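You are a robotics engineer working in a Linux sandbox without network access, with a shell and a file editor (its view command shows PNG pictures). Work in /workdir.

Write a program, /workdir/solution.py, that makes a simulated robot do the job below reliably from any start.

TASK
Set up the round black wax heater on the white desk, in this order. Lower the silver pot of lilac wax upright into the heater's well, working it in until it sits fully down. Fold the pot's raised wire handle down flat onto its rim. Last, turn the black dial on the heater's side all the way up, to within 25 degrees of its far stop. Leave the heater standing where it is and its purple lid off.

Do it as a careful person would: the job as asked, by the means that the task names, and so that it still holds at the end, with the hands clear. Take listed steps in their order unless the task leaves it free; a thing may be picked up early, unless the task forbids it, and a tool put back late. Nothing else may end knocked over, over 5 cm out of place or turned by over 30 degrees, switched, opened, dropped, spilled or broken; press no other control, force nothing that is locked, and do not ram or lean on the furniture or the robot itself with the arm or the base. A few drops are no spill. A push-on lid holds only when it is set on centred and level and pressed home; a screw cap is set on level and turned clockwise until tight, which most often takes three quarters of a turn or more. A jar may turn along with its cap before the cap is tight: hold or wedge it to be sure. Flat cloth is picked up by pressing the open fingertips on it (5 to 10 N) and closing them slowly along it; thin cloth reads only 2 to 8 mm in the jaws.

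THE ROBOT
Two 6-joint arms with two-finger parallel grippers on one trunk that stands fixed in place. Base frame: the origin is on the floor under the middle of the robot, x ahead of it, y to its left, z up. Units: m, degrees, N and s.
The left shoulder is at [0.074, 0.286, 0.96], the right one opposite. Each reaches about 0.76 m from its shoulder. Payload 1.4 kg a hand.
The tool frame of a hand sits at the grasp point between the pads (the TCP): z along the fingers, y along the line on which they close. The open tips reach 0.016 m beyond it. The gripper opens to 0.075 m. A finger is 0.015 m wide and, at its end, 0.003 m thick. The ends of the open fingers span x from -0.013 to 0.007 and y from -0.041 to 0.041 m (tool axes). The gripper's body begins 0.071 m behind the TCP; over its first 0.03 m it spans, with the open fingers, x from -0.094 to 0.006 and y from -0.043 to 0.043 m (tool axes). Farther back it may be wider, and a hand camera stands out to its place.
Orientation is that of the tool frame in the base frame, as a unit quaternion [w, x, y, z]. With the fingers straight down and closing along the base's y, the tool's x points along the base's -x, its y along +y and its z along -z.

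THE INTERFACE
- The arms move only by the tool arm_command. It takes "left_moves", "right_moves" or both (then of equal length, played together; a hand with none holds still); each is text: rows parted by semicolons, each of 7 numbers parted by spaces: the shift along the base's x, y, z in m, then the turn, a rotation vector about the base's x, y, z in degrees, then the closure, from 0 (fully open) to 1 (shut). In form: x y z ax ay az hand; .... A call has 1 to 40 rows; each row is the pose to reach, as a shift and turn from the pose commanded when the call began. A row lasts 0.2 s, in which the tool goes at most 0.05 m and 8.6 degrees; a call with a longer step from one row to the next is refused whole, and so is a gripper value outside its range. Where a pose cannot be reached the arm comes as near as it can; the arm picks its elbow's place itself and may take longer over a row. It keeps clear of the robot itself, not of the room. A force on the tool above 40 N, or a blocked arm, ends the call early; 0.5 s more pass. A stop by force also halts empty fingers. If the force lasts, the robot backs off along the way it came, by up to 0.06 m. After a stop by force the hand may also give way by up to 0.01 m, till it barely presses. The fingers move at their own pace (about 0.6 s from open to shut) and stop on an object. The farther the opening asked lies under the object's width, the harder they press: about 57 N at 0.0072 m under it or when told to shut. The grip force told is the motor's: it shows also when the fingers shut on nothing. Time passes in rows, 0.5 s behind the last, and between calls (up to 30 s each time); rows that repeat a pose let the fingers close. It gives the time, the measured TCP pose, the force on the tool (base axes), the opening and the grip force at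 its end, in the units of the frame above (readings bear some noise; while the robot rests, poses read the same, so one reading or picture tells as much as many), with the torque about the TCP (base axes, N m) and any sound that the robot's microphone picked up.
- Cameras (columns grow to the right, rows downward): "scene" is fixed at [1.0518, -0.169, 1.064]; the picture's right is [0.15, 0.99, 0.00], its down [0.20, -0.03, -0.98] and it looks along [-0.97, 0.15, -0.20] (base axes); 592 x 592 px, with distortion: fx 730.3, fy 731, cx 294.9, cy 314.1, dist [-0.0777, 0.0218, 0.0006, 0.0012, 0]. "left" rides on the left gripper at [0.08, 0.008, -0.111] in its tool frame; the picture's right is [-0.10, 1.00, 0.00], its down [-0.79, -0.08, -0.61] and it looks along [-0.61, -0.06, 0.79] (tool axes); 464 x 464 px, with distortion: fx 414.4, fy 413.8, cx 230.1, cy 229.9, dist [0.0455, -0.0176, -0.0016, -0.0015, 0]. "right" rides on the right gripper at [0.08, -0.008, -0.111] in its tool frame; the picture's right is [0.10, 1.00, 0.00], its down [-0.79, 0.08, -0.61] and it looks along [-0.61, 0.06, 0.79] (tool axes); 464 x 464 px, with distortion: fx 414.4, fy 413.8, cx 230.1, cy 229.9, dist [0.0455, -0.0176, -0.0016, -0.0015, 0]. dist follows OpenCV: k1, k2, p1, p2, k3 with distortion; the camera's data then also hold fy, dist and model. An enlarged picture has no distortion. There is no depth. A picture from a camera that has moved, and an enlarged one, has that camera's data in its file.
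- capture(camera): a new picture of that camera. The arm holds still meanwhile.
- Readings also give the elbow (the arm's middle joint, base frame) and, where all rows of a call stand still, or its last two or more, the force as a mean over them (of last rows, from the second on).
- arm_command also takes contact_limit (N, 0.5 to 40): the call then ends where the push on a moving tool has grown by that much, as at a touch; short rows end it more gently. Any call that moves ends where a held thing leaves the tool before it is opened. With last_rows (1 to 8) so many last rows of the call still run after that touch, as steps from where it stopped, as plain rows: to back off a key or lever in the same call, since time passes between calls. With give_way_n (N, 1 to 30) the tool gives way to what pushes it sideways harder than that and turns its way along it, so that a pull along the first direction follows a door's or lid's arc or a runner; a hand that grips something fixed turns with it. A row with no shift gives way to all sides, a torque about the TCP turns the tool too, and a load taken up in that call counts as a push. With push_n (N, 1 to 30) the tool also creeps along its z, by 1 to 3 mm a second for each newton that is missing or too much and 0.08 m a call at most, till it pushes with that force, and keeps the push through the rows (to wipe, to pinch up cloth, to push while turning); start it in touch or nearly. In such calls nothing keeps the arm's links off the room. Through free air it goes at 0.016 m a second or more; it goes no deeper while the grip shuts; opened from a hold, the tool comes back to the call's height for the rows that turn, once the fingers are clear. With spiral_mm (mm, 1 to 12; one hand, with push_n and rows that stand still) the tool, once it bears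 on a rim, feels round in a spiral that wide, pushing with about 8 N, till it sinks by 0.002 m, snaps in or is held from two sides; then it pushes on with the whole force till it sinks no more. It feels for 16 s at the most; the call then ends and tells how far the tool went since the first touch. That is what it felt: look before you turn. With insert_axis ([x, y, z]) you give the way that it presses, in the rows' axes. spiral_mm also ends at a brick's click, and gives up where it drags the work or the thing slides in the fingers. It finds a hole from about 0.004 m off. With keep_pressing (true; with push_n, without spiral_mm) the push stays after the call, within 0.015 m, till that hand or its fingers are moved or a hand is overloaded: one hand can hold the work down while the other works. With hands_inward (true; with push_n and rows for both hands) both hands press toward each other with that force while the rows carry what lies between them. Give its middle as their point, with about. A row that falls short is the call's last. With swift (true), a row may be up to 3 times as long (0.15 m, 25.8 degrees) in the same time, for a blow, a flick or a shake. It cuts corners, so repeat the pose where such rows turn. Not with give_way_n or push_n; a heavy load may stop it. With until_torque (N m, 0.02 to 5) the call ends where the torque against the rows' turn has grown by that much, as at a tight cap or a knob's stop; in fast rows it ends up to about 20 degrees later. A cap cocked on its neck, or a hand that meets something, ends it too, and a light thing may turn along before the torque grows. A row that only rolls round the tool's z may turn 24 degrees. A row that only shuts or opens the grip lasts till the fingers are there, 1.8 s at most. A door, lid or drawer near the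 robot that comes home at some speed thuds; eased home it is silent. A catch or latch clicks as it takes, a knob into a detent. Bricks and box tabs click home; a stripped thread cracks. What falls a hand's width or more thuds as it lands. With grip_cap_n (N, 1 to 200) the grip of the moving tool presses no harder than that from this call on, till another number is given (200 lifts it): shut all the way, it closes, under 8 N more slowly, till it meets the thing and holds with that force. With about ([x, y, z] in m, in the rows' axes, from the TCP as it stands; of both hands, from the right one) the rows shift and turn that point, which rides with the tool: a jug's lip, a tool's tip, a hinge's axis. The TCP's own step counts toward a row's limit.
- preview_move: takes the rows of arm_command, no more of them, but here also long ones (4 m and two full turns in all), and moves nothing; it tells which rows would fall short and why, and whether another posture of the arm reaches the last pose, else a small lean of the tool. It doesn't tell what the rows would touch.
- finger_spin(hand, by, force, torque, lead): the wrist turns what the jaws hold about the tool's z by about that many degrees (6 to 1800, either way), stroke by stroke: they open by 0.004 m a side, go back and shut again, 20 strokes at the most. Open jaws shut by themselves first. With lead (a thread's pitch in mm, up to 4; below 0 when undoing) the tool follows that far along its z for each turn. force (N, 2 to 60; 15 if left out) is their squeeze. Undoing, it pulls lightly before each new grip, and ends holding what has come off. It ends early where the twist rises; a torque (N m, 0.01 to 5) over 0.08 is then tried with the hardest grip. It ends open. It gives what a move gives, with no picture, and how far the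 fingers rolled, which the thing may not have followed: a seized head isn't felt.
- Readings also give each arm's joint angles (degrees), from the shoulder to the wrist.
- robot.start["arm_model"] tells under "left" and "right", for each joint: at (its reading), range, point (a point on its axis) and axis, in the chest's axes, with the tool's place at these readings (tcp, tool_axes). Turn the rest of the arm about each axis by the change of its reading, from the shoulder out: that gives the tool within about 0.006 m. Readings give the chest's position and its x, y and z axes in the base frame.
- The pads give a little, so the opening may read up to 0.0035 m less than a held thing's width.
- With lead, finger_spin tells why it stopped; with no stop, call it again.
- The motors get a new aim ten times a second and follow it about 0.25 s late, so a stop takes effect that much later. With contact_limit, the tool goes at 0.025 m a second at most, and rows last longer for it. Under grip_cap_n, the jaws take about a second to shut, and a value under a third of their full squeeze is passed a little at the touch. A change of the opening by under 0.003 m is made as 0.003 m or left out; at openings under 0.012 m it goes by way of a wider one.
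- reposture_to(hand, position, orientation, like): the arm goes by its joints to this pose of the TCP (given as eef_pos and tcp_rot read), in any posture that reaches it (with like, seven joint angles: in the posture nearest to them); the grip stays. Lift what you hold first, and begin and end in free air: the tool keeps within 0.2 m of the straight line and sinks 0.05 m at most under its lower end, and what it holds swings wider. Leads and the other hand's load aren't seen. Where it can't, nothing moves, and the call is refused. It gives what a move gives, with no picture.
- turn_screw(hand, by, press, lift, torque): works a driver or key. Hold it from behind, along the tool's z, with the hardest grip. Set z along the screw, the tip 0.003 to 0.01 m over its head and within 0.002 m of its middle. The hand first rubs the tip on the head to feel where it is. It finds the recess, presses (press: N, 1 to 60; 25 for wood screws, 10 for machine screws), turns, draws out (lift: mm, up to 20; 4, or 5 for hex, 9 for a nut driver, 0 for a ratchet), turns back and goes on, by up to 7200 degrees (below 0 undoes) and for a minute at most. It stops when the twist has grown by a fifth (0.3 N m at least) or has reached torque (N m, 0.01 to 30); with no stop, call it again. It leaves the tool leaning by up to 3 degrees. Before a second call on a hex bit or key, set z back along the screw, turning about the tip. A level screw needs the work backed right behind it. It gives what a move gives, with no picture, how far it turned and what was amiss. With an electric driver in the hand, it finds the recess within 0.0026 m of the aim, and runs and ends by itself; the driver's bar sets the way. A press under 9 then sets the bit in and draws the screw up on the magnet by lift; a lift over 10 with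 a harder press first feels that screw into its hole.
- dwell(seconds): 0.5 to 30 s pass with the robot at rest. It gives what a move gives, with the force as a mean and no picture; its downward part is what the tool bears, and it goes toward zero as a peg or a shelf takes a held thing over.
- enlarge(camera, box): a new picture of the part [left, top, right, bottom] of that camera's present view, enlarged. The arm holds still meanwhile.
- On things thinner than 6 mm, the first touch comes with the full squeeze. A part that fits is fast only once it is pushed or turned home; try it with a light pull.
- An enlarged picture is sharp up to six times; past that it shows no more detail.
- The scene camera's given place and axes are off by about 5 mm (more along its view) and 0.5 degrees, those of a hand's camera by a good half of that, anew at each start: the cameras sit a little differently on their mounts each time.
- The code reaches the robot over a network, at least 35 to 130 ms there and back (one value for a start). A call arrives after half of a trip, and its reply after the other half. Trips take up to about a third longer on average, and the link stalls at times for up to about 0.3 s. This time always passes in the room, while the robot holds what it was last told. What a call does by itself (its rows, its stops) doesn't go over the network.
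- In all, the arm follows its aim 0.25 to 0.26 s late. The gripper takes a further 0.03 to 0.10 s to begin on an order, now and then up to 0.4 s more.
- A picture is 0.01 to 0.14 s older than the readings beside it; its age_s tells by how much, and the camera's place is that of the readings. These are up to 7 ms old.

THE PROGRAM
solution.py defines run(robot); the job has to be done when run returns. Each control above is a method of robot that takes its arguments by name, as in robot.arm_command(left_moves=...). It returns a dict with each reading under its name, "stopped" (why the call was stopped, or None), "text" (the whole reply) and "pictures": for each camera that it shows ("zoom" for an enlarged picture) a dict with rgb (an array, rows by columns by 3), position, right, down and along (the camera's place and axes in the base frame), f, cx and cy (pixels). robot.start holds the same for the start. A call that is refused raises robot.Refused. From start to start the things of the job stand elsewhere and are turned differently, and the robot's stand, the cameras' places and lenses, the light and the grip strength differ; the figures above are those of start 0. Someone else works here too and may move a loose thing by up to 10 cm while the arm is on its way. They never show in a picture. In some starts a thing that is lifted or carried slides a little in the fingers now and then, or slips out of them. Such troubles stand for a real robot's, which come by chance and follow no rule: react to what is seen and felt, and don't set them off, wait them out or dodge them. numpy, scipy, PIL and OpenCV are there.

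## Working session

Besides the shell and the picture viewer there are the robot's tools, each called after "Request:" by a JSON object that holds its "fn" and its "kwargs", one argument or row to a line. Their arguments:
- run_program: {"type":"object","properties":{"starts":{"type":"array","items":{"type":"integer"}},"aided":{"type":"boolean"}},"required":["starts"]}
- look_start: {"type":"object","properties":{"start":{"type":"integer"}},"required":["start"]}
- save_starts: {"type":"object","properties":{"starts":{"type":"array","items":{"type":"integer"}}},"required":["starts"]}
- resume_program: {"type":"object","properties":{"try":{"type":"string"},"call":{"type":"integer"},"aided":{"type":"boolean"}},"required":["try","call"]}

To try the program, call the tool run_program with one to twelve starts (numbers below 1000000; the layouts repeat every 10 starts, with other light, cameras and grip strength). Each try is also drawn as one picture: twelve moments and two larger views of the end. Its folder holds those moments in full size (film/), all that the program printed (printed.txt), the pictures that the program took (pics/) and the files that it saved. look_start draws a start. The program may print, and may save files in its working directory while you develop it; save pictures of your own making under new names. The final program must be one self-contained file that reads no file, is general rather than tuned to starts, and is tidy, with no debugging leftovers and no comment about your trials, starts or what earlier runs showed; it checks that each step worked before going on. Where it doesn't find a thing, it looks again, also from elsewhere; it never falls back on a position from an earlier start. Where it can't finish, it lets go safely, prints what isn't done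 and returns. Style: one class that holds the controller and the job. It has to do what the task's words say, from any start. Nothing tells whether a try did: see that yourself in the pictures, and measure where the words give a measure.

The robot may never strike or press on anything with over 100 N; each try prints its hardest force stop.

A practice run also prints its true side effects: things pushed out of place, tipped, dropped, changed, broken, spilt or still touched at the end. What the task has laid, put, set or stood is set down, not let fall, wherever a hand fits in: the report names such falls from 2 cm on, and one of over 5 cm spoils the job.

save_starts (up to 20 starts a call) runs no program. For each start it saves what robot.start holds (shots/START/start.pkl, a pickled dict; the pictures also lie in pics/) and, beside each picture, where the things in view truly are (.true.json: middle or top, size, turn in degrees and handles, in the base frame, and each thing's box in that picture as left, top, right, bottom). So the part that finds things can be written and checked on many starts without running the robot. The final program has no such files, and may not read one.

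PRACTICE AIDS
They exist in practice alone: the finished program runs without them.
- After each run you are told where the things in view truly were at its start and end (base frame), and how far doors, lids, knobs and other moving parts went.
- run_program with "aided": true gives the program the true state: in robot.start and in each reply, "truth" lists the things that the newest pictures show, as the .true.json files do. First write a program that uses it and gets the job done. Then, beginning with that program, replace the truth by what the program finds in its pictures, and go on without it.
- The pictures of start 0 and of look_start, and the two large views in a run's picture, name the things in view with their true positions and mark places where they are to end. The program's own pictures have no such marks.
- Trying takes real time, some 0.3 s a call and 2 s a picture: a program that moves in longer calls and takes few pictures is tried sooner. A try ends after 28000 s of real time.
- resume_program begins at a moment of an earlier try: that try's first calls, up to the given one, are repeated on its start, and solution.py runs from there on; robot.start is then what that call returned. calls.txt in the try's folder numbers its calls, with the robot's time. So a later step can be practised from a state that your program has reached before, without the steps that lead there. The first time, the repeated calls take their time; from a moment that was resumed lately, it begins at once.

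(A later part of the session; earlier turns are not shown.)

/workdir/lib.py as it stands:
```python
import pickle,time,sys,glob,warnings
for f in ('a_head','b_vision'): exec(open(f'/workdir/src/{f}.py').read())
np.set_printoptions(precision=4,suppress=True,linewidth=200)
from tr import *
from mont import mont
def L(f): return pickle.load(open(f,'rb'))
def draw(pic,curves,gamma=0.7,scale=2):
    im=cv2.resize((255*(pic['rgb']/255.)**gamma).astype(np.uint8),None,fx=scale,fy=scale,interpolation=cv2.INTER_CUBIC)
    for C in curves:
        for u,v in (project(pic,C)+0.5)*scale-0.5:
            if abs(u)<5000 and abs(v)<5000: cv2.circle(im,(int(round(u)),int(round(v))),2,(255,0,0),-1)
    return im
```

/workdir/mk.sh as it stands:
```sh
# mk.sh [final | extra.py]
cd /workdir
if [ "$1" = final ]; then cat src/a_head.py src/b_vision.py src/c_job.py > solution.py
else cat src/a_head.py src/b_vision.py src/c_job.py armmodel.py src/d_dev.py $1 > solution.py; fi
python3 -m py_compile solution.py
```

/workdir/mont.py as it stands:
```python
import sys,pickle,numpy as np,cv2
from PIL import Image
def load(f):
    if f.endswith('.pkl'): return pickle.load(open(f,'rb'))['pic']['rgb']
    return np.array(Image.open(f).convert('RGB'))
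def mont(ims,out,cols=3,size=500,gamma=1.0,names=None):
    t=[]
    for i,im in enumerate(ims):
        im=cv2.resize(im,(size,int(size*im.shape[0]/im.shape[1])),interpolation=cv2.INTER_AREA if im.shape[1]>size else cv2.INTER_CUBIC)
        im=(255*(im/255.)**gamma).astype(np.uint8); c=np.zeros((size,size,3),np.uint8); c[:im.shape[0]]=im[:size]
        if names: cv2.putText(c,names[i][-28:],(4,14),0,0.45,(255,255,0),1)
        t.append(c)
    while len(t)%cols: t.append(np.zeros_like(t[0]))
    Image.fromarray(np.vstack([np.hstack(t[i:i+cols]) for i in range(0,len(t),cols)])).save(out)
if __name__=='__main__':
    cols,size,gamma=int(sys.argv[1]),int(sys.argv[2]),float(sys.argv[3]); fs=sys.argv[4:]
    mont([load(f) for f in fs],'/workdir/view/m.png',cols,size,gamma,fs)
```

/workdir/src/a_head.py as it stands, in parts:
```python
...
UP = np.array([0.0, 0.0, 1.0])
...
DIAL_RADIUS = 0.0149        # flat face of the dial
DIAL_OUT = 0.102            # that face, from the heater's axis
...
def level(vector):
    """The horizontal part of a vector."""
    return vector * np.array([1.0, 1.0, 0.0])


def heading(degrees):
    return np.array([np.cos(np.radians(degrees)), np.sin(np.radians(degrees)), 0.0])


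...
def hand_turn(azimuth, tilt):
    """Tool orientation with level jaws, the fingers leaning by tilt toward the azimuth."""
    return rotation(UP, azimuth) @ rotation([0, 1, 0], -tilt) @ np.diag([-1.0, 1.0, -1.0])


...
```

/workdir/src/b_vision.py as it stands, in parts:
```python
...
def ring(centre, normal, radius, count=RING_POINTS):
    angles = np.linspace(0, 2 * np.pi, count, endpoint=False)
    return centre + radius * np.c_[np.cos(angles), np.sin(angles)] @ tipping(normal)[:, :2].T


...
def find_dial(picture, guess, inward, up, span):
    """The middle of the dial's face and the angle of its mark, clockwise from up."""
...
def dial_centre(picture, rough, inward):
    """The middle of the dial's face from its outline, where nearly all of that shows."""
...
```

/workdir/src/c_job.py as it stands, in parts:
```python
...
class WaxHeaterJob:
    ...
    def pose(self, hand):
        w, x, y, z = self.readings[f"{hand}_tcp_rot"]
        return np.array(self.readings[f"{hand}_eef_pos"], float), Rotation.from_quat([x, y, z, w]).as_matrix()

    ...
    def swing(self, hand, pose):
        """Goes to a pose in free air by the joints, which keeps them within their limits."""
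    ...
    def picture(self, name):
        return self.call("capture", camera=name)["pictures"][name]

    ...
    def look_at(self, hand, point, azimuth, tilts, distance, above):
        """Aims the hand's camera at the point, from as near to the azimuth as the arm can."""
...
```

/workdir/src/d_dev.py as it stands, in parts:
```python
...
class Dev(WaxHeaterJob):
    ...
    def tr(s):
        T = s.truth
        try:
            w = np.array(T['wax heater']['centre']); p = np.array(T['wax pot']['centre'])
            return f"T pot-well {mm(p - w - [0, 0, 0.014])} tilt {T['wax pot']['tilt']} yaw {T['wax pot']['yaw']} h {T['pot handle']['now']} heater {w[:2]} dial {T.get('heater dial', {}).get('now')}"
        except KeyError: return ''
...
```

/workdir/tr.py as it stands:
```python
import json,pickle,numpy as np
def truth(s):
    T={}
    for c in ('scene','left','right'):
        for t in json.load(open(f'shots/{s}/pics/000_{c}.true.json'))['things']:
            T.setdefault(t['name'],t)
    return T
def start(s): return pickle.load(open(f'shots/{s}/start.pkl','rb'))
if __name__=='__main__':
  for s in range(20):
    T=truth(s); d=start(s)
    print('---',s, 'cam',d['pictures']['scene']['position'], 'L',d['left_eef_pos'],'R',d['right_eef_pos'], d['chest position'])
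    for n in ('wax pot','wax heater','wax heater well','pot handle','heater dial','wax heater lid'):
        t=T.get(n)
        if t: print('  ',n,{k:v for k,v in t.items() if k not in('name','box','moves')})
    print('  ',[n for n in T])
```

View /workdir/runs/011_start25/film.png

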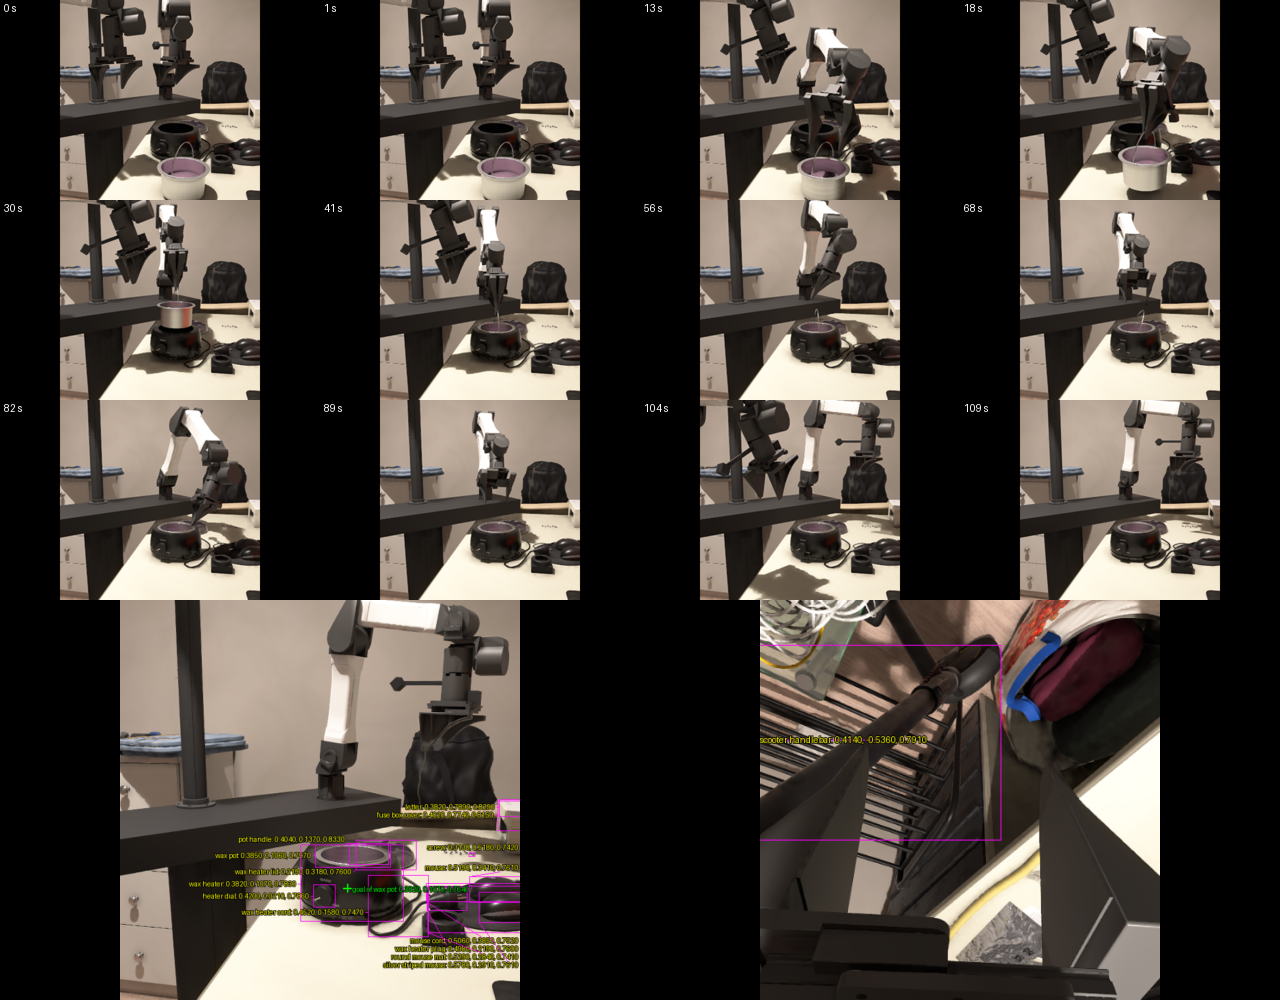

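```bash
cd /workdir && tail -12 runs/011_start25/log.txt | cut -c1-250; echo; sed -n '/DIAL0/,$p' runs/011_start27/log.txt | cut -c1-250; echo;  tail -8 runs/011_start21/log.txt | cut -c1-250
```

```text
#71 t89 l swing<look_at [0.302 0.17  0.908] err [0.6 0.5 4.8] [-0.  0. -0.] F [1.9, -0.8, 3.2] w 0.0748 
  POT  029_l_see_pot_see_handle ('0.91', '[6.2 1.2 5.9]', '(-2.4 -1.9)') guess off [6.1 -7.0 15.2]
 HANDLE prior -33 yaw -26 lean 92.5 score 0.63 T pot-well [3.0 -1.0 0.0] tilt 0 yaw -32.0 h -0.0 heater [0.382 0.107] dial 0.0
#73 t93 l swing<park [0.295 0.382 0.999] err [-0.2 -2.8 -1.3] [ 1. -1. -0.] F [-2.9, -2.0, -2.6] w 0.0748 
#74 t98 r swing<look_at [ 0.437 -0.078  0.909] err [-1.6 -4.2 5.1] [-1.  0. -1.] F [-1.3, -1.4, 0.2] w 0.075 
  POT  030_r_see_pot_search_dial ('0.94', '[-4.2 -4.6 -4.7]', '(4.8 1.1)') guess off [-4.3 -12.8 4.6]
 DIAL0 right [0.415 0.004 0.786] angle -114 score 0.53 az 111.6 T pot-well [3.0 -1.0 0.0] tilt 0 yaw -32.0 h -0.0 heater [0.382 0.107] dial 0.0
#77 t100 l GRIP 0.0 w 0.0748 0.1 moved [0.0 0.0 0.0] 
#78 t101 l swing<park [0.295 0.386 1.   ] err [-0.2 1.2 -0.2] [0. 0. 0.] F [-3.2, -2.1, -3.0] w 0.0748 
#79 t102 r GRIP 0.0 w 0.075 0.1 moved [0.0 0.0 0.1] 
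#80 t104 r withdraw<run [ 0.442 -0.111  0.969] err [-1.8 3.8 -10.8] [-0.  1.  0.] F [-4.1, -1.6, -3.4] w 0.075 
#81 t109 r swing<park [ 0.297 -0.384  1.006] err [2.2 1.5 6.2] [-1. -0.  1.] F [3.6, -0.5, 0.3] w 0.075 

 DIAL0 right [ 0.434 -0.053  0.796] angle -120 score 0.53 az 108.3 T pot-well [2.0 2.0 0.0] tilt 0 yaw 49.0 h 4.5 heater [0.382 0.037] dial 0.0
#72 t90 r swing<turn_dial [ 0.446 -0.104  0.837] err [2.4 -1.8 2.1] [ 0. -0. -0.] F [-5.5, -2.5, 0.2] w 0.056 
#73 t91 r face_dial<turn_dial [ 0.441 -0.092  0.797] err [0.9 -0.2 2.2] [ 0. -0.  0.] F [-5.0, -1.8, 0.9] w 0.056 [0.382, 0.037]
  DIAL 032_r_see_dial_turn_dial ('[8.7 -7.9 3.0]', '[434.4 -61.6 791.5]', 'angle -7 score 0.63') T pot-well [2.0 2.0 0.0] tilt 0 yaw 49.0 h 4.5 heater [0.382 0.037] dial 0.0
#75 t92 r face_dial<turn_dial [ 0.441 -0.079  0.796] err [-0.4 -0.5 -1.5] [-0.  0.  0.] F [-10.5, -2.4, 0.5] w 0.056 [0.382, 0.037]
  DIAL 033_r_see_dial_turn_dial ('[0.1 2.5 -0.4]', '[434.5 -59.1 791.2]', 'angle -7 score 0.62') T pot-well [2.0 2.0 0.0] tilt 0 yaw 49.0 h 4.5 heater [0.382 0.037] dial 0.0
#77 t93 r turn_dial<run [ 0.447 -0.093  0.798] err [-2.3 4.2 0.6] [0. 0. 0.] F [-7.1, -0.4, 0.2] w 0.056 [0.382, 0.037]
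#78 t96 r face_dial<turn_dial [ 0.442 -0.1    0.788] err [-1.7 -1.1 -8.7] [-0.  1.  0.] F [3.1, 1.0, -1.8] w 0.056 [0.382, 0.037]
  DIAL 034_r_see_dial_turn_dial ('[-11.3 -4.9 13.4]', '[423.2 -64.0 804.6]', 'angle -8 score 0.56') T pot-well [2.0 2.0 0.0] tilt 0 yaw 49.0 h 4.5 heater [0.382 0.037] dial 0.0
#80 t97 r face_dial<turn_dial [ 0.427 -0.084  0.811] err [1.5 -1.4 1.2] [ 0. -1.  0.] F [2.9, 1.8, -1.6] w 0.056 [0.382, 0.037]
  DIAL 035_r_see_dial_turn_dial ('[-5.1 18.0 -0.6]', '[418.1 -46.0 804.0]', 'angle -7 score 0.67') T pot-well [2.0 2.0 0.0] tilt 0 yaw 49.0 h 4.5 heater [0.382 0.037] dial 0.0
#82 t99 r stroke_dial<turn_dial [ 0.415 -0.053  0.813] err [-1.0 -0.9 4.2] [ 0. -0. -0.] F [-3.5, -1.7, 0.6] w 0.056 [0.382, 0.037]
#83 t100 r settle<stroke_dial [ 0.415 -0.052  0.809] err [-1.1 -0.3 0.4] [0. 0. 0.] F [-1.7, -2.2, 2.3] w 0.056 
#84 t103 r GRIP 1.0 w 0.0336 8.7 moved [-0.4 0.0 -1.7] T pot-well [2.0 2.0 0.0] tilt 0 yaw 49.0 h 4.5 heater [0.383 0.037] dial 0.4
#85 t106 r stroke_dial<turn_dial [ 0.432 -0.055  0.795] err [-4.5 8.7 -1.3] [1. 0. 1.] F [-8.6, -0.3, 0.0] w 0.0336 [0.382, 0.037]
#86 t108 r GRIP 0.25 w 0.0566 0.1 moved [5.0 -3.5 2.1] T pot-well [3.0 2.0 0.0] tilt 0 yaw 49.0 h 4.5 heater [0.382 0.037] dial 50.8
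#87 t109 r stroke_dial<turn_dial [ 0.443 -0.074  0.796] err [1.8 -1.3 -0.4] [-0. -0. -0.] F [-3.6, 0.0, -0.5] w 0.0566 [0.382, 0.037]
#88 t110 r face_dial<turn_dial [ 0.44  -0.077  0.796] err [-2.2 -1.2 -1.4] [-0.  1. -0.] F [-2.5, -0.3, 0.4] w 0.0566 [0.382, 0.037]
  DIAL 036_r_see_dial_turn_dial ('[-3.8 11.7 -4.0]', '[430.7 -47.4 787.2]', 'angle 47 score 0.65') T pot-well [3.0 2.0 0.0] tilt 0 yaw 49.0 h 4.5 heater [0.382 0.037] dial 50.8
#90 t113 r face_dial<turn_dial [ 0.419 -0.054  0.802] err [2.4 -1.4 -3.0] [-0.  0.  0.] F [2.8, 1.5, -3.0] w 0.0566 [0.382, 0.037]
  DIAL 037_r_see_dial_turn_dial ('[2.0 -9.1 3.7]', '[416.3 -43.4 803.7]', 'angle 45 score 0.68') T pot-well [3.0 2.0 0.0] tilt 0 yaw 49.0 h 4.5 heater [0.382 0.037] dial 50.8
#92 t114 r stroke_dial<turn_dial [ 0.415 -0.049  0.809] err [0.1 0.5 0.6] [ 0. -0.  0.] F [2.2, 0.3, -2.7] w 0.0566 [0.382, 0.037]
#93 t117 r GRIP 1.0 w 0.0334 16.4 moved [-0.8 -0.4 -0.7] T pot-well [2.0 2.0 0.0] tilt 0 yaw 49.0 h 4.5 heater [0.383 0.037] dial 50.9
#94 t120 r stroke_dial<turn_dial [ 0.428 -0.053  0.796] err [-6.6 2.8 0.8] [-0. -1.  1.] F [-8.1, -0.7, -0.9] w 0.0333 [0.382, 0.036]
#95 t122 r GRIP 0.25 w 0.0562 0.1 moved [7.8 -2.4 3.9] T pot-well [2.0 2.0 0.0] tilt 0 yaw 48.0 h 4.4 heater [0.382 0.036] dial 99.8
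#96 t123 r stroke_dial<turn_dial [ 0.44  -0.069  0.801] err [-0.2 0.6 1.0] [ 0.  0. -1.] F [-5.3, -0.8, 0.9] w 0.0562 [0.382, 0.036]
#97 t124 r face_dial<turn_dial [ 0.44  -0.066  0.797] err [2.2 -2.1 4.0] [ 0. -1. -0.] F [-3.8, -2.2, 0.4] w 0.0562 [0.382, 0.036]
  DIAL 038_r_see_dial_turn_dial ('[-1.6 -5.8 2.2]', '[429.1 -53.2 789.4]', 'angle 100 score 0.63') T pot-well [2.0 2.0 0.0] tilt 0 yaw 48.0 h 4.4 heater [0.382 0.036] dial 99.8
#99 t126 r face_dial<turn_dial [ 0.413 -0.062  0.799] err [-2.5 0.8 -9.8] [-0.  2.  1.] F [3.2, 0.9, -2.6] w 0.0562 [0.382, 0.036]
  DIAL 039_r_see_dial_turn_dial ('[1.8 -0.9 -0.8]', '[415.4 -45.5 803.2]', 'angle 97 score 0.67') T pot-well [2.0 2.0 0.0] tilt 0 yaw 48.0 h 4.4 heater [0.382 0.036] dial 99.8
#101 t128 r stroke_dial<turn_dial [ 0.413 -0.051  0.809] err [-0.1 0.4 0.7] [ 0. -0. -0.] F [2.4, 0.4, -2.9] w 0.0562 [0.382, 0.036]
#102 t131 r GRIP 1.0 w 0.0328 16.7 moved [-0.6 -0.8 -0.1] T pot-well [3.0 2.0 0.0] tilt 0 yaw 49.0 h 4.4 heater [0.382 0.036] dial 100.8
#103 t135 r stroke_dial<turn_dial [ 0.427 -0.055  0.796] err [-5.4 3.2 -0.1] [-1. -0.  1.] F [-6.8, -1.0, 0.5] w 0.0328 [0.381, 0.036]
#104 t136 r GRIP 0.25 w 0.0558 0.1 moved [5.6 -1.8 3.4] T pot-well [3.0 2.0 0.0] tilt 0 yaw 48.0 h 4.4 heater [0.381 0.036] dial 151.9
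#105 t137 r stroke_dial<turn_dial [ 0.438 -0.07   0.8  ] err [0.3 0.8 0.7] [ 0. -0. -0.] F [1.6, 0.6, -0.7] w 0.0558 [0.381, 0.036]
#106 t138 r face_dial<turn_dial [ 0.437 -0.07   0.8  ] err [0.8 -0.2 4.2] [ 0. -1. -0.] F [-6.3, -0.6, 0.2] w 0.0558 [0.381, 0.036]
  DIAL 040_r_see_dial_turn_dial ('[-0.4 -2.3 0.1]', '[428.6 -55.5 789.5]', 'angle 152 score 0.61') T pot-well [3.0 2.0 0.0] tilt 0 yaw 48.0 h 4.4 heater [0.381 0.036] dial 151.9
#108 t141 r face_dial<turn_dial [ 0.415 -0.068  0.8  ] err [-1.0 -1.8 -8.9] [-1.  1.  0.] F [0.9, -0.4, -3.6] w 0.0558 [0.381, 0.036]
  DIAL 041_r_see_dial_turn_dial ('[0.7 1.4 -0.1]', '[414.9 -46.4 803.3]', 'angle 150 score 0.68') T pot-well [3.0 2.0 0.0] tilt 0 yaw 48.0 h 4.4 heater [0.381 0.036] dial 151.9
#110 t142 r stroke_dial<turn_dial [ 0.412 -0.052  0.809] err [-0.6 0.1 0.5] [ 0. -0. -0.] F [3.8, 0.7, -2.3] w 0.0558 [0.381, 0.036]
#111 t145 r GRIP 1.0 w 0.0336 9.9 moved [-0.6 -0.7 0.0] T pot-well [2.0 2.0 0.0] tilt 0 yaw 48.0 h 4.4 heater [0.382 0.036] dial 152.4
#112 t149 r stroke_dial<turn_dial [ 0.427 -0.056  0.795] err [-3.9 3.8 -0.5] [-0.  0.  1.] F [-9.5, -2.2, -0.1] w 0.0334 [0.381, 0.035]
#113 t150 r GRIP 0.25 w 0.0565 0.1 moved [2.0 -2.1 0.2] T pot-well [3.0 2.0 0.0] tilt 0 yaw 48.0 h 4.3 heater [0.381 0.035] dial 202.8
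#114 t151 r stroke_dial<turn_dial [ 0.435 -0.072  0.796] err [1.3 0.1 0.0] [ 0. -0. -0.] F [-1.0, 0.7, -0.6] w 0.0565 [0.381, 0.035]
#115 t152 r face_dial<turn_dial [ 0.438 -0.072  0.8  ] err [1.8 0.1 4.7] [ 0. -1.  0.] F [-6.0, -0.7, -0.5] w 0.0565 [0.381, 0.035]
  DIAL 042_r_see_dial_turn_dial ('[-2.7 5.3 -2.0]', '[426.0 -50.1 787.5]', 'angle 197 score 0.63') T pot-well [3.0 2.0 0.0] tilt 0 yaw 48.0 h 4.3 heater [0.381 0.035] dial 202.8
#117 t155 r face_dial<turn_dial [ 0.415 -0.061  0.802] err [0.8 -1.4 -4.0] [-0.  1.  0.] F [3.4, 0.8, -2.3] w 0.0565 [0.381, 0.035]
  DIAL 043_r_see_dial_turn_dial ('[1.9 -4.4 1.9]', '[413.8 -46.2 803.2]', 'angle 201 score 0.71') T pot-well [3.0 2.0 0.0] tilt 0 yaw 48.0 h 4.3 heater [0.381 0.035] dial 202.8
#119 t156 r stroke_dial<turn_dial [ 0.411 -0.052  0.808] err [-0.8 0.5 -0.5] [0. 0. 0.] F [2.9, 0.3, -2.0] w 0.0565 [0.381, 0.035]
#120 t159 r GRIP 1.0 w 0.0334 16.9 moved [0.4 -0.5 0.0] T pot-well [3.0 2.0 0.0] tilt 0 yaw 48.0 h 4.3 heater [0.381 0.035] dial 203.1
#121 t162 r stroke_dial<turn_dial [ 0.417 -0.056  0.797] err [-9.5 1.4 -0.9] [-1. -0.  1.] F [-6.8, -1.1, -0.4] w 0.0333 [0.38, 0.034]
#122 t164 r GRIP 0.25 w 0.0562 0.0 moved [6.9 -1.8 3.5] T pot-well [3.0 2.0 0.0] tilt 0 yaw 47.0 h 4.3 heater [0.38  0.034] dial 240.0
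#123 t165 r stroke_dial<turn_dial [ 0.43  -0.071  0.802] err [2.1 0.5 1.1] [ 0. -0. -0.] F [-2.9, -1.0, -1.4] w 0.0562 [0.38, 0.034]
#124 t166 r face_dial<turn_dial [ 0.435 -0.067  0.797] err [1.8 0.2 4.0] [ 0. -1.  0.] F [-5.8, -2.1, 0.2] w 0.0562 [0.38, 0.034]
  DIAL 044_r_see_dial_turn_dial ('[-0.3 -7.3 1.9]', '[425.7 -57.5 789.5]', 'angle 234 score 0.66') T pot-well [3.0 2.0 0.0] tilt 0 yaw 47.0 h 4.3 heater [0.38  0.034] dial 240.0
#126 t169 r face_dial<turn_dial [ 0.412 -0.068  0.801] err [-1.7 0.3 -7.3] [-0.  1.  0.] F [2.9, 1.1, -1.7] w 0.0562 [0.38, 0.034]
  DIAL 045_r_see_dial_turn_dial ('[0.5 1.5 0.0]', '[412.4 -48.3 803.3]', 'angle 237 score 0.67') T pot-well [3.0 2.0 0.0] tilt 0 yaw 47.0 h 4.3 heater [0.38  0.034] dial 240.0
#128 t170 r turn_dial<run [ 0.422 -0.099  0.846] err [-2.7 -1.0 -2.7] [-0.  0. -0.] F [0.0, -0.1, -2.3] w 0.0562 [0.38, 0.034]
#129 t172 l GRIP 0.0 w 0.075 0.0 moved [0.0 0.0 0.0] 
#130 t173 l swing<park [0.294 0.386 1.   ] err [-0.3 0.4 -0.3] [0. 0. 0.] F [-2.3, -1.8, -3.3] w 0.075 
#131 t174 r GRIP 0.0 w 0.075 0.1 moved [-1.0 0.4 0.0] 
#132 t176 r withdraw<run [ 0.408 -0.151  0.905] err [7.4 2.6 5.2] [ 0. -1. -0.] F [3.3, 1.9, -0.3] w 0.075 
#133 t182 r swing<park [ 0.291 -0.386  1.   ] err [-4.0 -0.5 -0.4] [ 0. -1.  1.] F [-2.0, 1.1, -3.3] w 0.075 

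#109 t156 r swing<look_at [ 0.424 -0.2    0.915] err [-2.3 0.8 1.8] [ 0. -0. -0.] F [-3.4, -0.5, -1.2] w 0.0746 
  POT  031_r_see_pot_search_dial ('0.84', '[-1.4 -8.5 1.3]', '(0.4 0.3)') guess off [5.0 1.7 1.3]
 DIAL0 right [ 0.456 -0.1    0.789] angle -130 score 0.43 az 111.6 T pot-well [3.0 3.0 0.0] tilt 0 yaw -141.0 h 2.1 heater [0.417 0.001] dial 0.0
#112 t158 l GRIP 0.0 w 0.0749 0.1 moved [0.0 0.0 0.0] 
#113 t159 l swing<park [0.295 0.385 1.   ] err [0.1 -0.1 0.5] [ 0. -0.  0.] F [2.5, -0.2, 1.9] w 0.0749 
#114 t160 r GRIP 0.0 w 0.0746 0.1 moved [0.0 0.0 0.0] 
#115 t162 r withdraw<run [ 0.423 -0.239  0.978] err [0.0 -0.2 -7.2] [-0.  1.  0.] F [-0.2, 0.7, -2.2] w 0.0746 
#116 t167 r swing<park [ 0.299 -0.384  1.006] err [4.0 1.4 5.9] [-0. -0.  1.] F [2.8, -0.2, 1.0] w 0.0746 
```

```bash
cd /workdir && python3 - <<'EOF'
import json,glob,pickle
import numpy as np
seen={}
for f in glob.glob('runs/011_start25/*.pkl')+glob.glob('runs/010_start25/*.pkl'):
    d=pickle.load(open(f,'rb'))
    for k,t in d['truth'].items(): seen[k]=t
for k,t in seen.items():
    if 'key' in k: continue
    print({a:b for a,b in t.items() if a not in('box','boxes')})
EOF
ls runs/011_start25 runs/011_start25/film | head -80
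```

```text
{'name': 'wax pot', 'centre': [0.382, 0.108, 0.843], 'size': [0.11, 0.107, 0.066], 'yaw': -31.0, 'tilt': 1, 'foot_top_z': [0.809, 0.878]}
{'name': 'wax heater well', 'top': [0.382, 0.107, 0.764], 'size': [0.112, 0.112], 'yaw': -45.0}
{'name': 'pot handle', 'centre': [0.384, 0.109, 0.916], 'handles': [[0.385, 0.109, 0.938]], 'moves': 'turns', 'axis': [0.85, -0.52, -0.02], 'pivot': [0.383, 0.108, 0.879], 'now': 88.4, 'shut_open': [0.0, 100.0]}
{'name': 'heater dial', 'centre': [0.42, 0.021, 0.786], 'handles': [[0.42, 0.02, 0.786]], 'moves': 'turns', 'axis': [-0.4, 0.91, 0.0], 'pivot': [0.417, 0.028, 0.786], 'now': 0.0, 'shut_open': [0.0, 240.0]}
{'name': 'wax heater', 'centre': [0.382, 0.107, 0.783], 'size': [0.176, 0.176, 0.087], 'yaw': -45.0, 'tilt': 0, 'foot_top_z': [0.74, 0.827]}
{'name': 'wax heater cord', 'centre': [0.452, 0.158, 0.747], 'corners': [[0.396, 0.247, 0.75], [0.339, 0.223, 0.756], [0.498, 0.059, 0.743], [0.516, 0.083, 0.744]], 'top_z': 0.758}
{'name': 'wax heater plug', 'centre': [0.498, 0.219, 0.76], 'size': [0.036, 0.036, 0.064], 'yaw': -27.0, 'tilt': 94, 'foot_top_z': [0.738, 0.783]}
{'name': 'wax heater lid', 'centre': [0.219, 0.318, 0.76], 'size': [0.155, 0.155, 0.04], 'yaw': -45.0, 'tilt': 0, 'foot_top_z': [0.74, 0.78]}
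{'name': 'round mouse mat', 'centre': [0.529, 0.284, 0.741], 'size': [0.196, 0.196, 0.003], 'yaw': -45.0, 'tilt': 0, 'foot_top_z': [0.74, 0.743]}
{'name': 'mouse', 'centre': [0.519, 0.341, 0.761], 'size': [0.059, 0.112, 0.036], 'yaw': -37.0, 'tilt': 0, 'foot_top_z': [0.743, 0.779]}
{'name': 'silver striped mouse', 'centre': [0.578, 0.291, 0.761], 'size': [0.059, 0.112, 0.036], 'yaw': -31.0, 'tilt': 0, 'foot_top_z': [0.743, 0.779]}
{'name': 'mouse cord', 'centre': [0.506, 0.385, 0.752], 'corners': [[0.619, 0.497, 0.744], [0.558, 0.559, 0.75], [0.421, 0.255, 0.744], [0.456, 0.239, 0.745]], 'top_z': 0.803}
{'name': 'screw', 'centre': [0.278, 0.504, 0.742], 'size': [0.02, 0.007, 0.006], 'yaw': -43.0, 'tilt': 4, 'foot_top_z': [0.739, 0.746]}
{'name': 'laptop power brick', 'centre': [0.7, 0.236, 0.754], 'size': [0.135, 0.052, 0.028], 'yaw': -53.0, 'tilt': 0, 'foot_top_z': [0.74, 0.767]}
{'name': 'orange party hat', 'centre': [0.728, 0.319, 0.907], 'size': [0.259, 0.256, 0.278], 'yaw': -45.0, 'tilt': 0, 'foot_top_z': [0.767, 1.046]}
{'name': 'narrow paint brush', 'centre': [0.596, 0.433, 0.773], 'size': [0.19, 0.023, 0.009], 'yaw': -48.0, 'tilt': 0, 'foot_top_z': [0.769, 0.778]}
{'name': 'scooter handlebar', 'centre': [0.414, -0.536, 0.791], 'handles': [[0.136, -0.583, 1.072]], 'moves': 'turns', 'axis': [-0.28, -0.11, 0.95], 'pivot': [0.543, -0.507, 0.369], 'now': 0.1, 'shut_open': [0.0, -66.0]}
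{'name': 'fuse box cover', 'centre': [0.402, 0.774, 0.815], 'size': [0.232, 0.314, 0.026], 'yaw': -47.0, 'tilt': 0, 'foot_top_z': [0.802, 0.828]}
runs/011_start25:
001_s_pic_examine.pkl
002_s_see_well_examine.pkl
003_s_pic_examine.pkl
004_s_see_pot_examine.pkl
005_l_see_pot_take_pot.pkl
006_r_see_well_take_pot.pkl
007_r_see_pot_sight_pot.pkl
008_s_see_pot_sight_pot.pkl
009_r_see_pot_sight_pot.pkl
010_s_see_pot_sight_pot.pkl
011_r_see_pot_sight_pot.pkl
012_s_see_pot_sight_pot.pkl
013_r_see_pot_sight_pot.pkl
014_s_see_pot_sight_pot.pkl
015_r_see_pot_sight_pot.pkl
016_s_see_pot_sight_pot.pkl
017_r_see_pot_sight_pot.pkl
018_s_see_pot_sight_pot.pkl
019_r_see_pot_sight_pot.pkl
020_s_see_pot_sight_pot.pkl
021_r_see_pot_sight_pot.pkl
022_s_see_pot_sight_pot.pkl
023_r_see_pot_sight_pot.pkl
024_s_see_pot_sight_pot.pkl
025_l_see_pot_see_handle.pkl
026_l_see_pot_push_handle.pkl
027_l_see_pot_see_handle.pkl
028_l_see_pot_push_handle.pkl
029_l_see_pot_see_handle.pkl
030_r_see_pot_search_dial.pkl
031_r_search_dial_search_dial.pkl
calls.txt
film
film.png
log.txt
pics
printed.txt
solution.py

runs/011_start25/film:
00_0s.png
01_1s.png
02_13s.png
03_18s.png
04_30s.png
05_41s.png
06_56s.png
07_68s.png
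08_82s.png
09_89s.png
10_104s.png
11_109s.png
```

```bash
cd /workdir && cat > e6.py <<'EOF'

def run(robot):
    J = Dev(robot)
    J.swing('right', (level(J.arms['right'].points[0]) + 0.25 * heading(10) + 1.0 * UP, hand_turn(10, 0)))
    for i, (pt, az, tilt, d) in enumerate([((0.35, -0.5, 1.07), -70, 50, 0.65), ((0.35, -0.5, 1.07), -90, 55, 0.6)]):
        ok = J.look_at('left', np.array(pt), az, (tilt, tilt - 10, tilt - 20), d, 0)
        print(ok, J.pose('left')[0])
        J.picture('left')
EOF
sh mk.sh e6.py
```

```text
(no output)
```

Request:
{"fn": "run_program", "kwargs": {
  "starts": [25],
  "aided": true
}}

```text
start 25: the program ran to its end; ended at 9 s after 5 calls; force stops 0; side effects: none; picture: runs/012_start25/film.png
truly, at the start (base frame, m): wax pot middle [0.596, -0.04, 0.773], turned -67.0 degrees; wax heater well top [0.382, 0.107, 0.764], turned -45.0 degrees; pot handle middle [0.596, -0.04, 0.846], turned to 90.0 degrees (shut 0.0, open 100.0); heater dial middle [0.42, 0.021, 0.786], turned to 0.0 degrees (shut 0.0, open 240.0); wax heater middle [0.382, 0.107, 0.783], turned -45.0 degrees; wax heater cord middle [0.452, 0.158, 0.747]; wax heater plug middle [0.498, 0.219, 0.76], turned -27.0 degrees; wax heater lid middle [0.219, 0.318, 0.76], turned -45.0 degrees; round mouse mat middle [0.529, 0.284, 0.741], turned -45.0 degrees; mouse middle [0.519, 0.341, 0.761], turned -37.0 degrees; silver striped mouse middle [0.578, 0.291, 0.761], turned -31.0 degrees; mouse cord middle [0.506, 0.385, 0.752]
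truly, at the end (base frame, m): wax pot middle [0.596, -0.04, 0.773], turned -67.0 degrees; pot handle middle [0.596, -0.04, 0.846], turned to 90.0 degrees (shut 0.0, open 100.0); heater dial middle [0.42, 0.021, 0.786], turned to 0.0 degrees (shut 0.0, open 240.0); brake lever middle [0.151, -0.504, 1.069], turned to -0.0 degrees (shut 0.0, open 20.0); wax heater middle [0.382, 0.107, 0.783], turned -45.0 degrees; wax heater cord middle [0.452, 0.158, 0.747]; scooter handlebar middle [0.414, -0.536, 0.791], turned to 0.1 degrees (shut 0.0, open -66.0); wax heater plug middle [0.498, 0.219, 0.76], turned -27.0 degrees
truly, parts that move: pot handle turns from 0 (shut) to 100 (open) degrees: 90 at the start, 90 to 90 on the way, 90 at the end; heater dial turns from 0 (shut) to 240 (open) degrees: 0 at the start, 0 to 0 on the way, 0 at the end; scooter handlebar turns from 0 (shut) to -66 (open) degrees: 0.1 at the start, 0.1 to 0.1 on the way, 0.1 at the end; brake lever turns from 0 (shut) to 20 (open) degrees: -0 at the start, -0 to -0 on the way, -0 at the end
True [ 0.205 -0.009  1.085]
True [ 0.376 -0.039  1.051]
```

```bash
cd /workdir && ls runs/012_start25/pics; python3 mont.py 2 600 0.8 runs/012_start25/pics/00[1-9]*left.png
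```

```text
000_left.json
000_left.png
000_right.json
000_right.png
000_scene.json
000_scene.png
004_left.json
004_left.png
006_left.json
006_left.png
```

View /workdir/view/m.png

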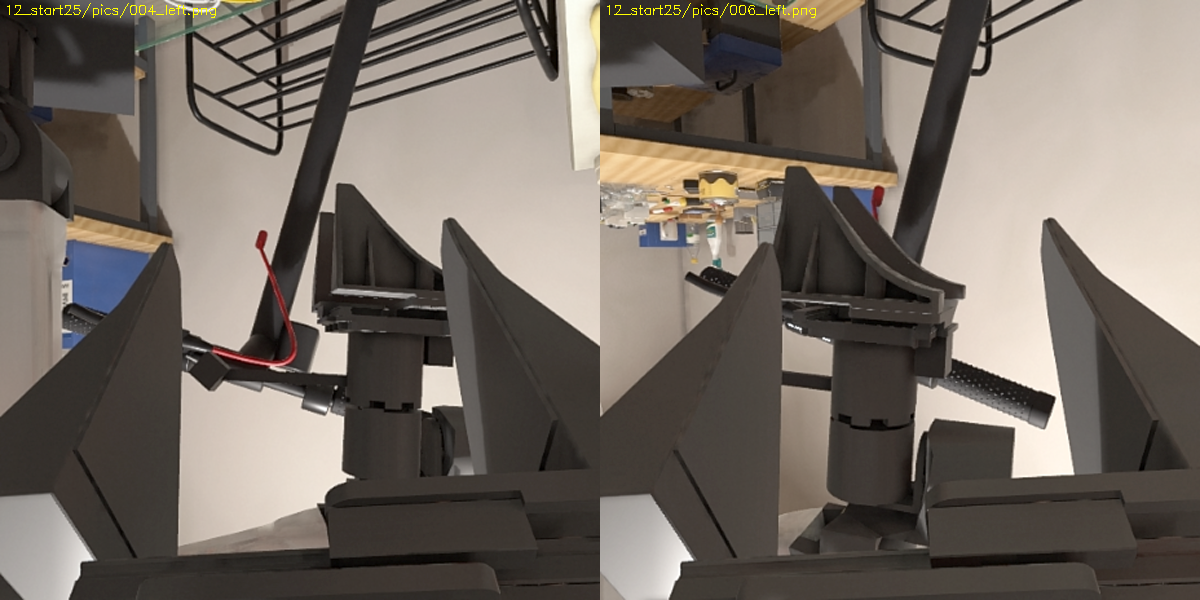

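```bash
cd /workdir && cat > t18.py <<'EOF'
from lib import *
warnings.simplefilter('ignore')
ims=[]
for f in sorted(sum([glob.glob(p) for p in sys.argv[1:]],[]))[:12]:
    d=L(f); pic=d['pic']; tr=d['truth']
    H=np.array(tr['wax heater']['centre']); inward=heading(tr['wax heater']['yaw']+159)
    T=H-inward*DIAL_OUT+[0,0,.003]
    D=find_dial(pic,T,inward,UP,0.045)
    if not D: print(f,None); continue
    c=dial_centre(pic,D.centre,inward)
    print(f[-35:],(D.centre-T)@inward*1e3,(c-T)@inward*1e3, np.linalg.norm(c-pic['position']))
    im=draw(pic,[ring(c,-inward,DIAL_RADIUS,24)],0.55,1)
    ims.append(cv2.resize(im,(400,400)))
while len(ims)%4: ims.append(ims[0]*0)
cv2.imwrite('view/m.png',np.vstack([np.hstack(ims[i:i+4]) for i in range(0,len(ims),4)])[...,::-1])
EOF
python3 t18.py 'runs/011_start27/*see_dial*'
```

```text
tart27/032_r_see_dial_turn_dial.pkl -6.976895150946527 -6.976895150946527 0.1713050103190024
tart27/033_r_see_dial_turn_dial.pkl 6.371529718933839 6.371529718933839 0.1731010108725793
tart27/034_r_see_dial_turn_dial.pkl -8.71957375900744 -8.71957375900744 0.1710015394938365
tart27/035_r_see_dial_turn_dial.pkl 8.021324692321045 11.504551739938968 0.17717835518793434
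tart27/036_r_see_dial_turn_dial.pkl 3.704785939761468 3.704785939761468 0.16815373874246203
tart27/037_r_see_dial_turn_dial.pkl 14.728518186084315 14.73348128617405 0.14822845214226965
tart27/038_r_see_dial_turn_dial.pkl 3.3744392546525668 3.3744392546525668 0.15831218754010604
tart27/039_r_see_dial_turn_dial.pkl 12.817935248185053 13.94692050747943 0.15262537140043694
tart27/040_r_see_dial_turn_dial.pkl 0.07045327170358054 0.07045327170358054 0.15788971959265471
tart27/041_r_see_dial_turn_dial.pkl 8.227648453466278 12.914613147619217 0.15729811322233744
tart27/042_r_see_dial_turn_dial.pkl 4.45421804276437 6.0743039984154725 0.16557357714738
tart27/043_r_see_dial_turn_dial.pkl 13.668127665965836 14.462933557473987 0.15199213869409667
```

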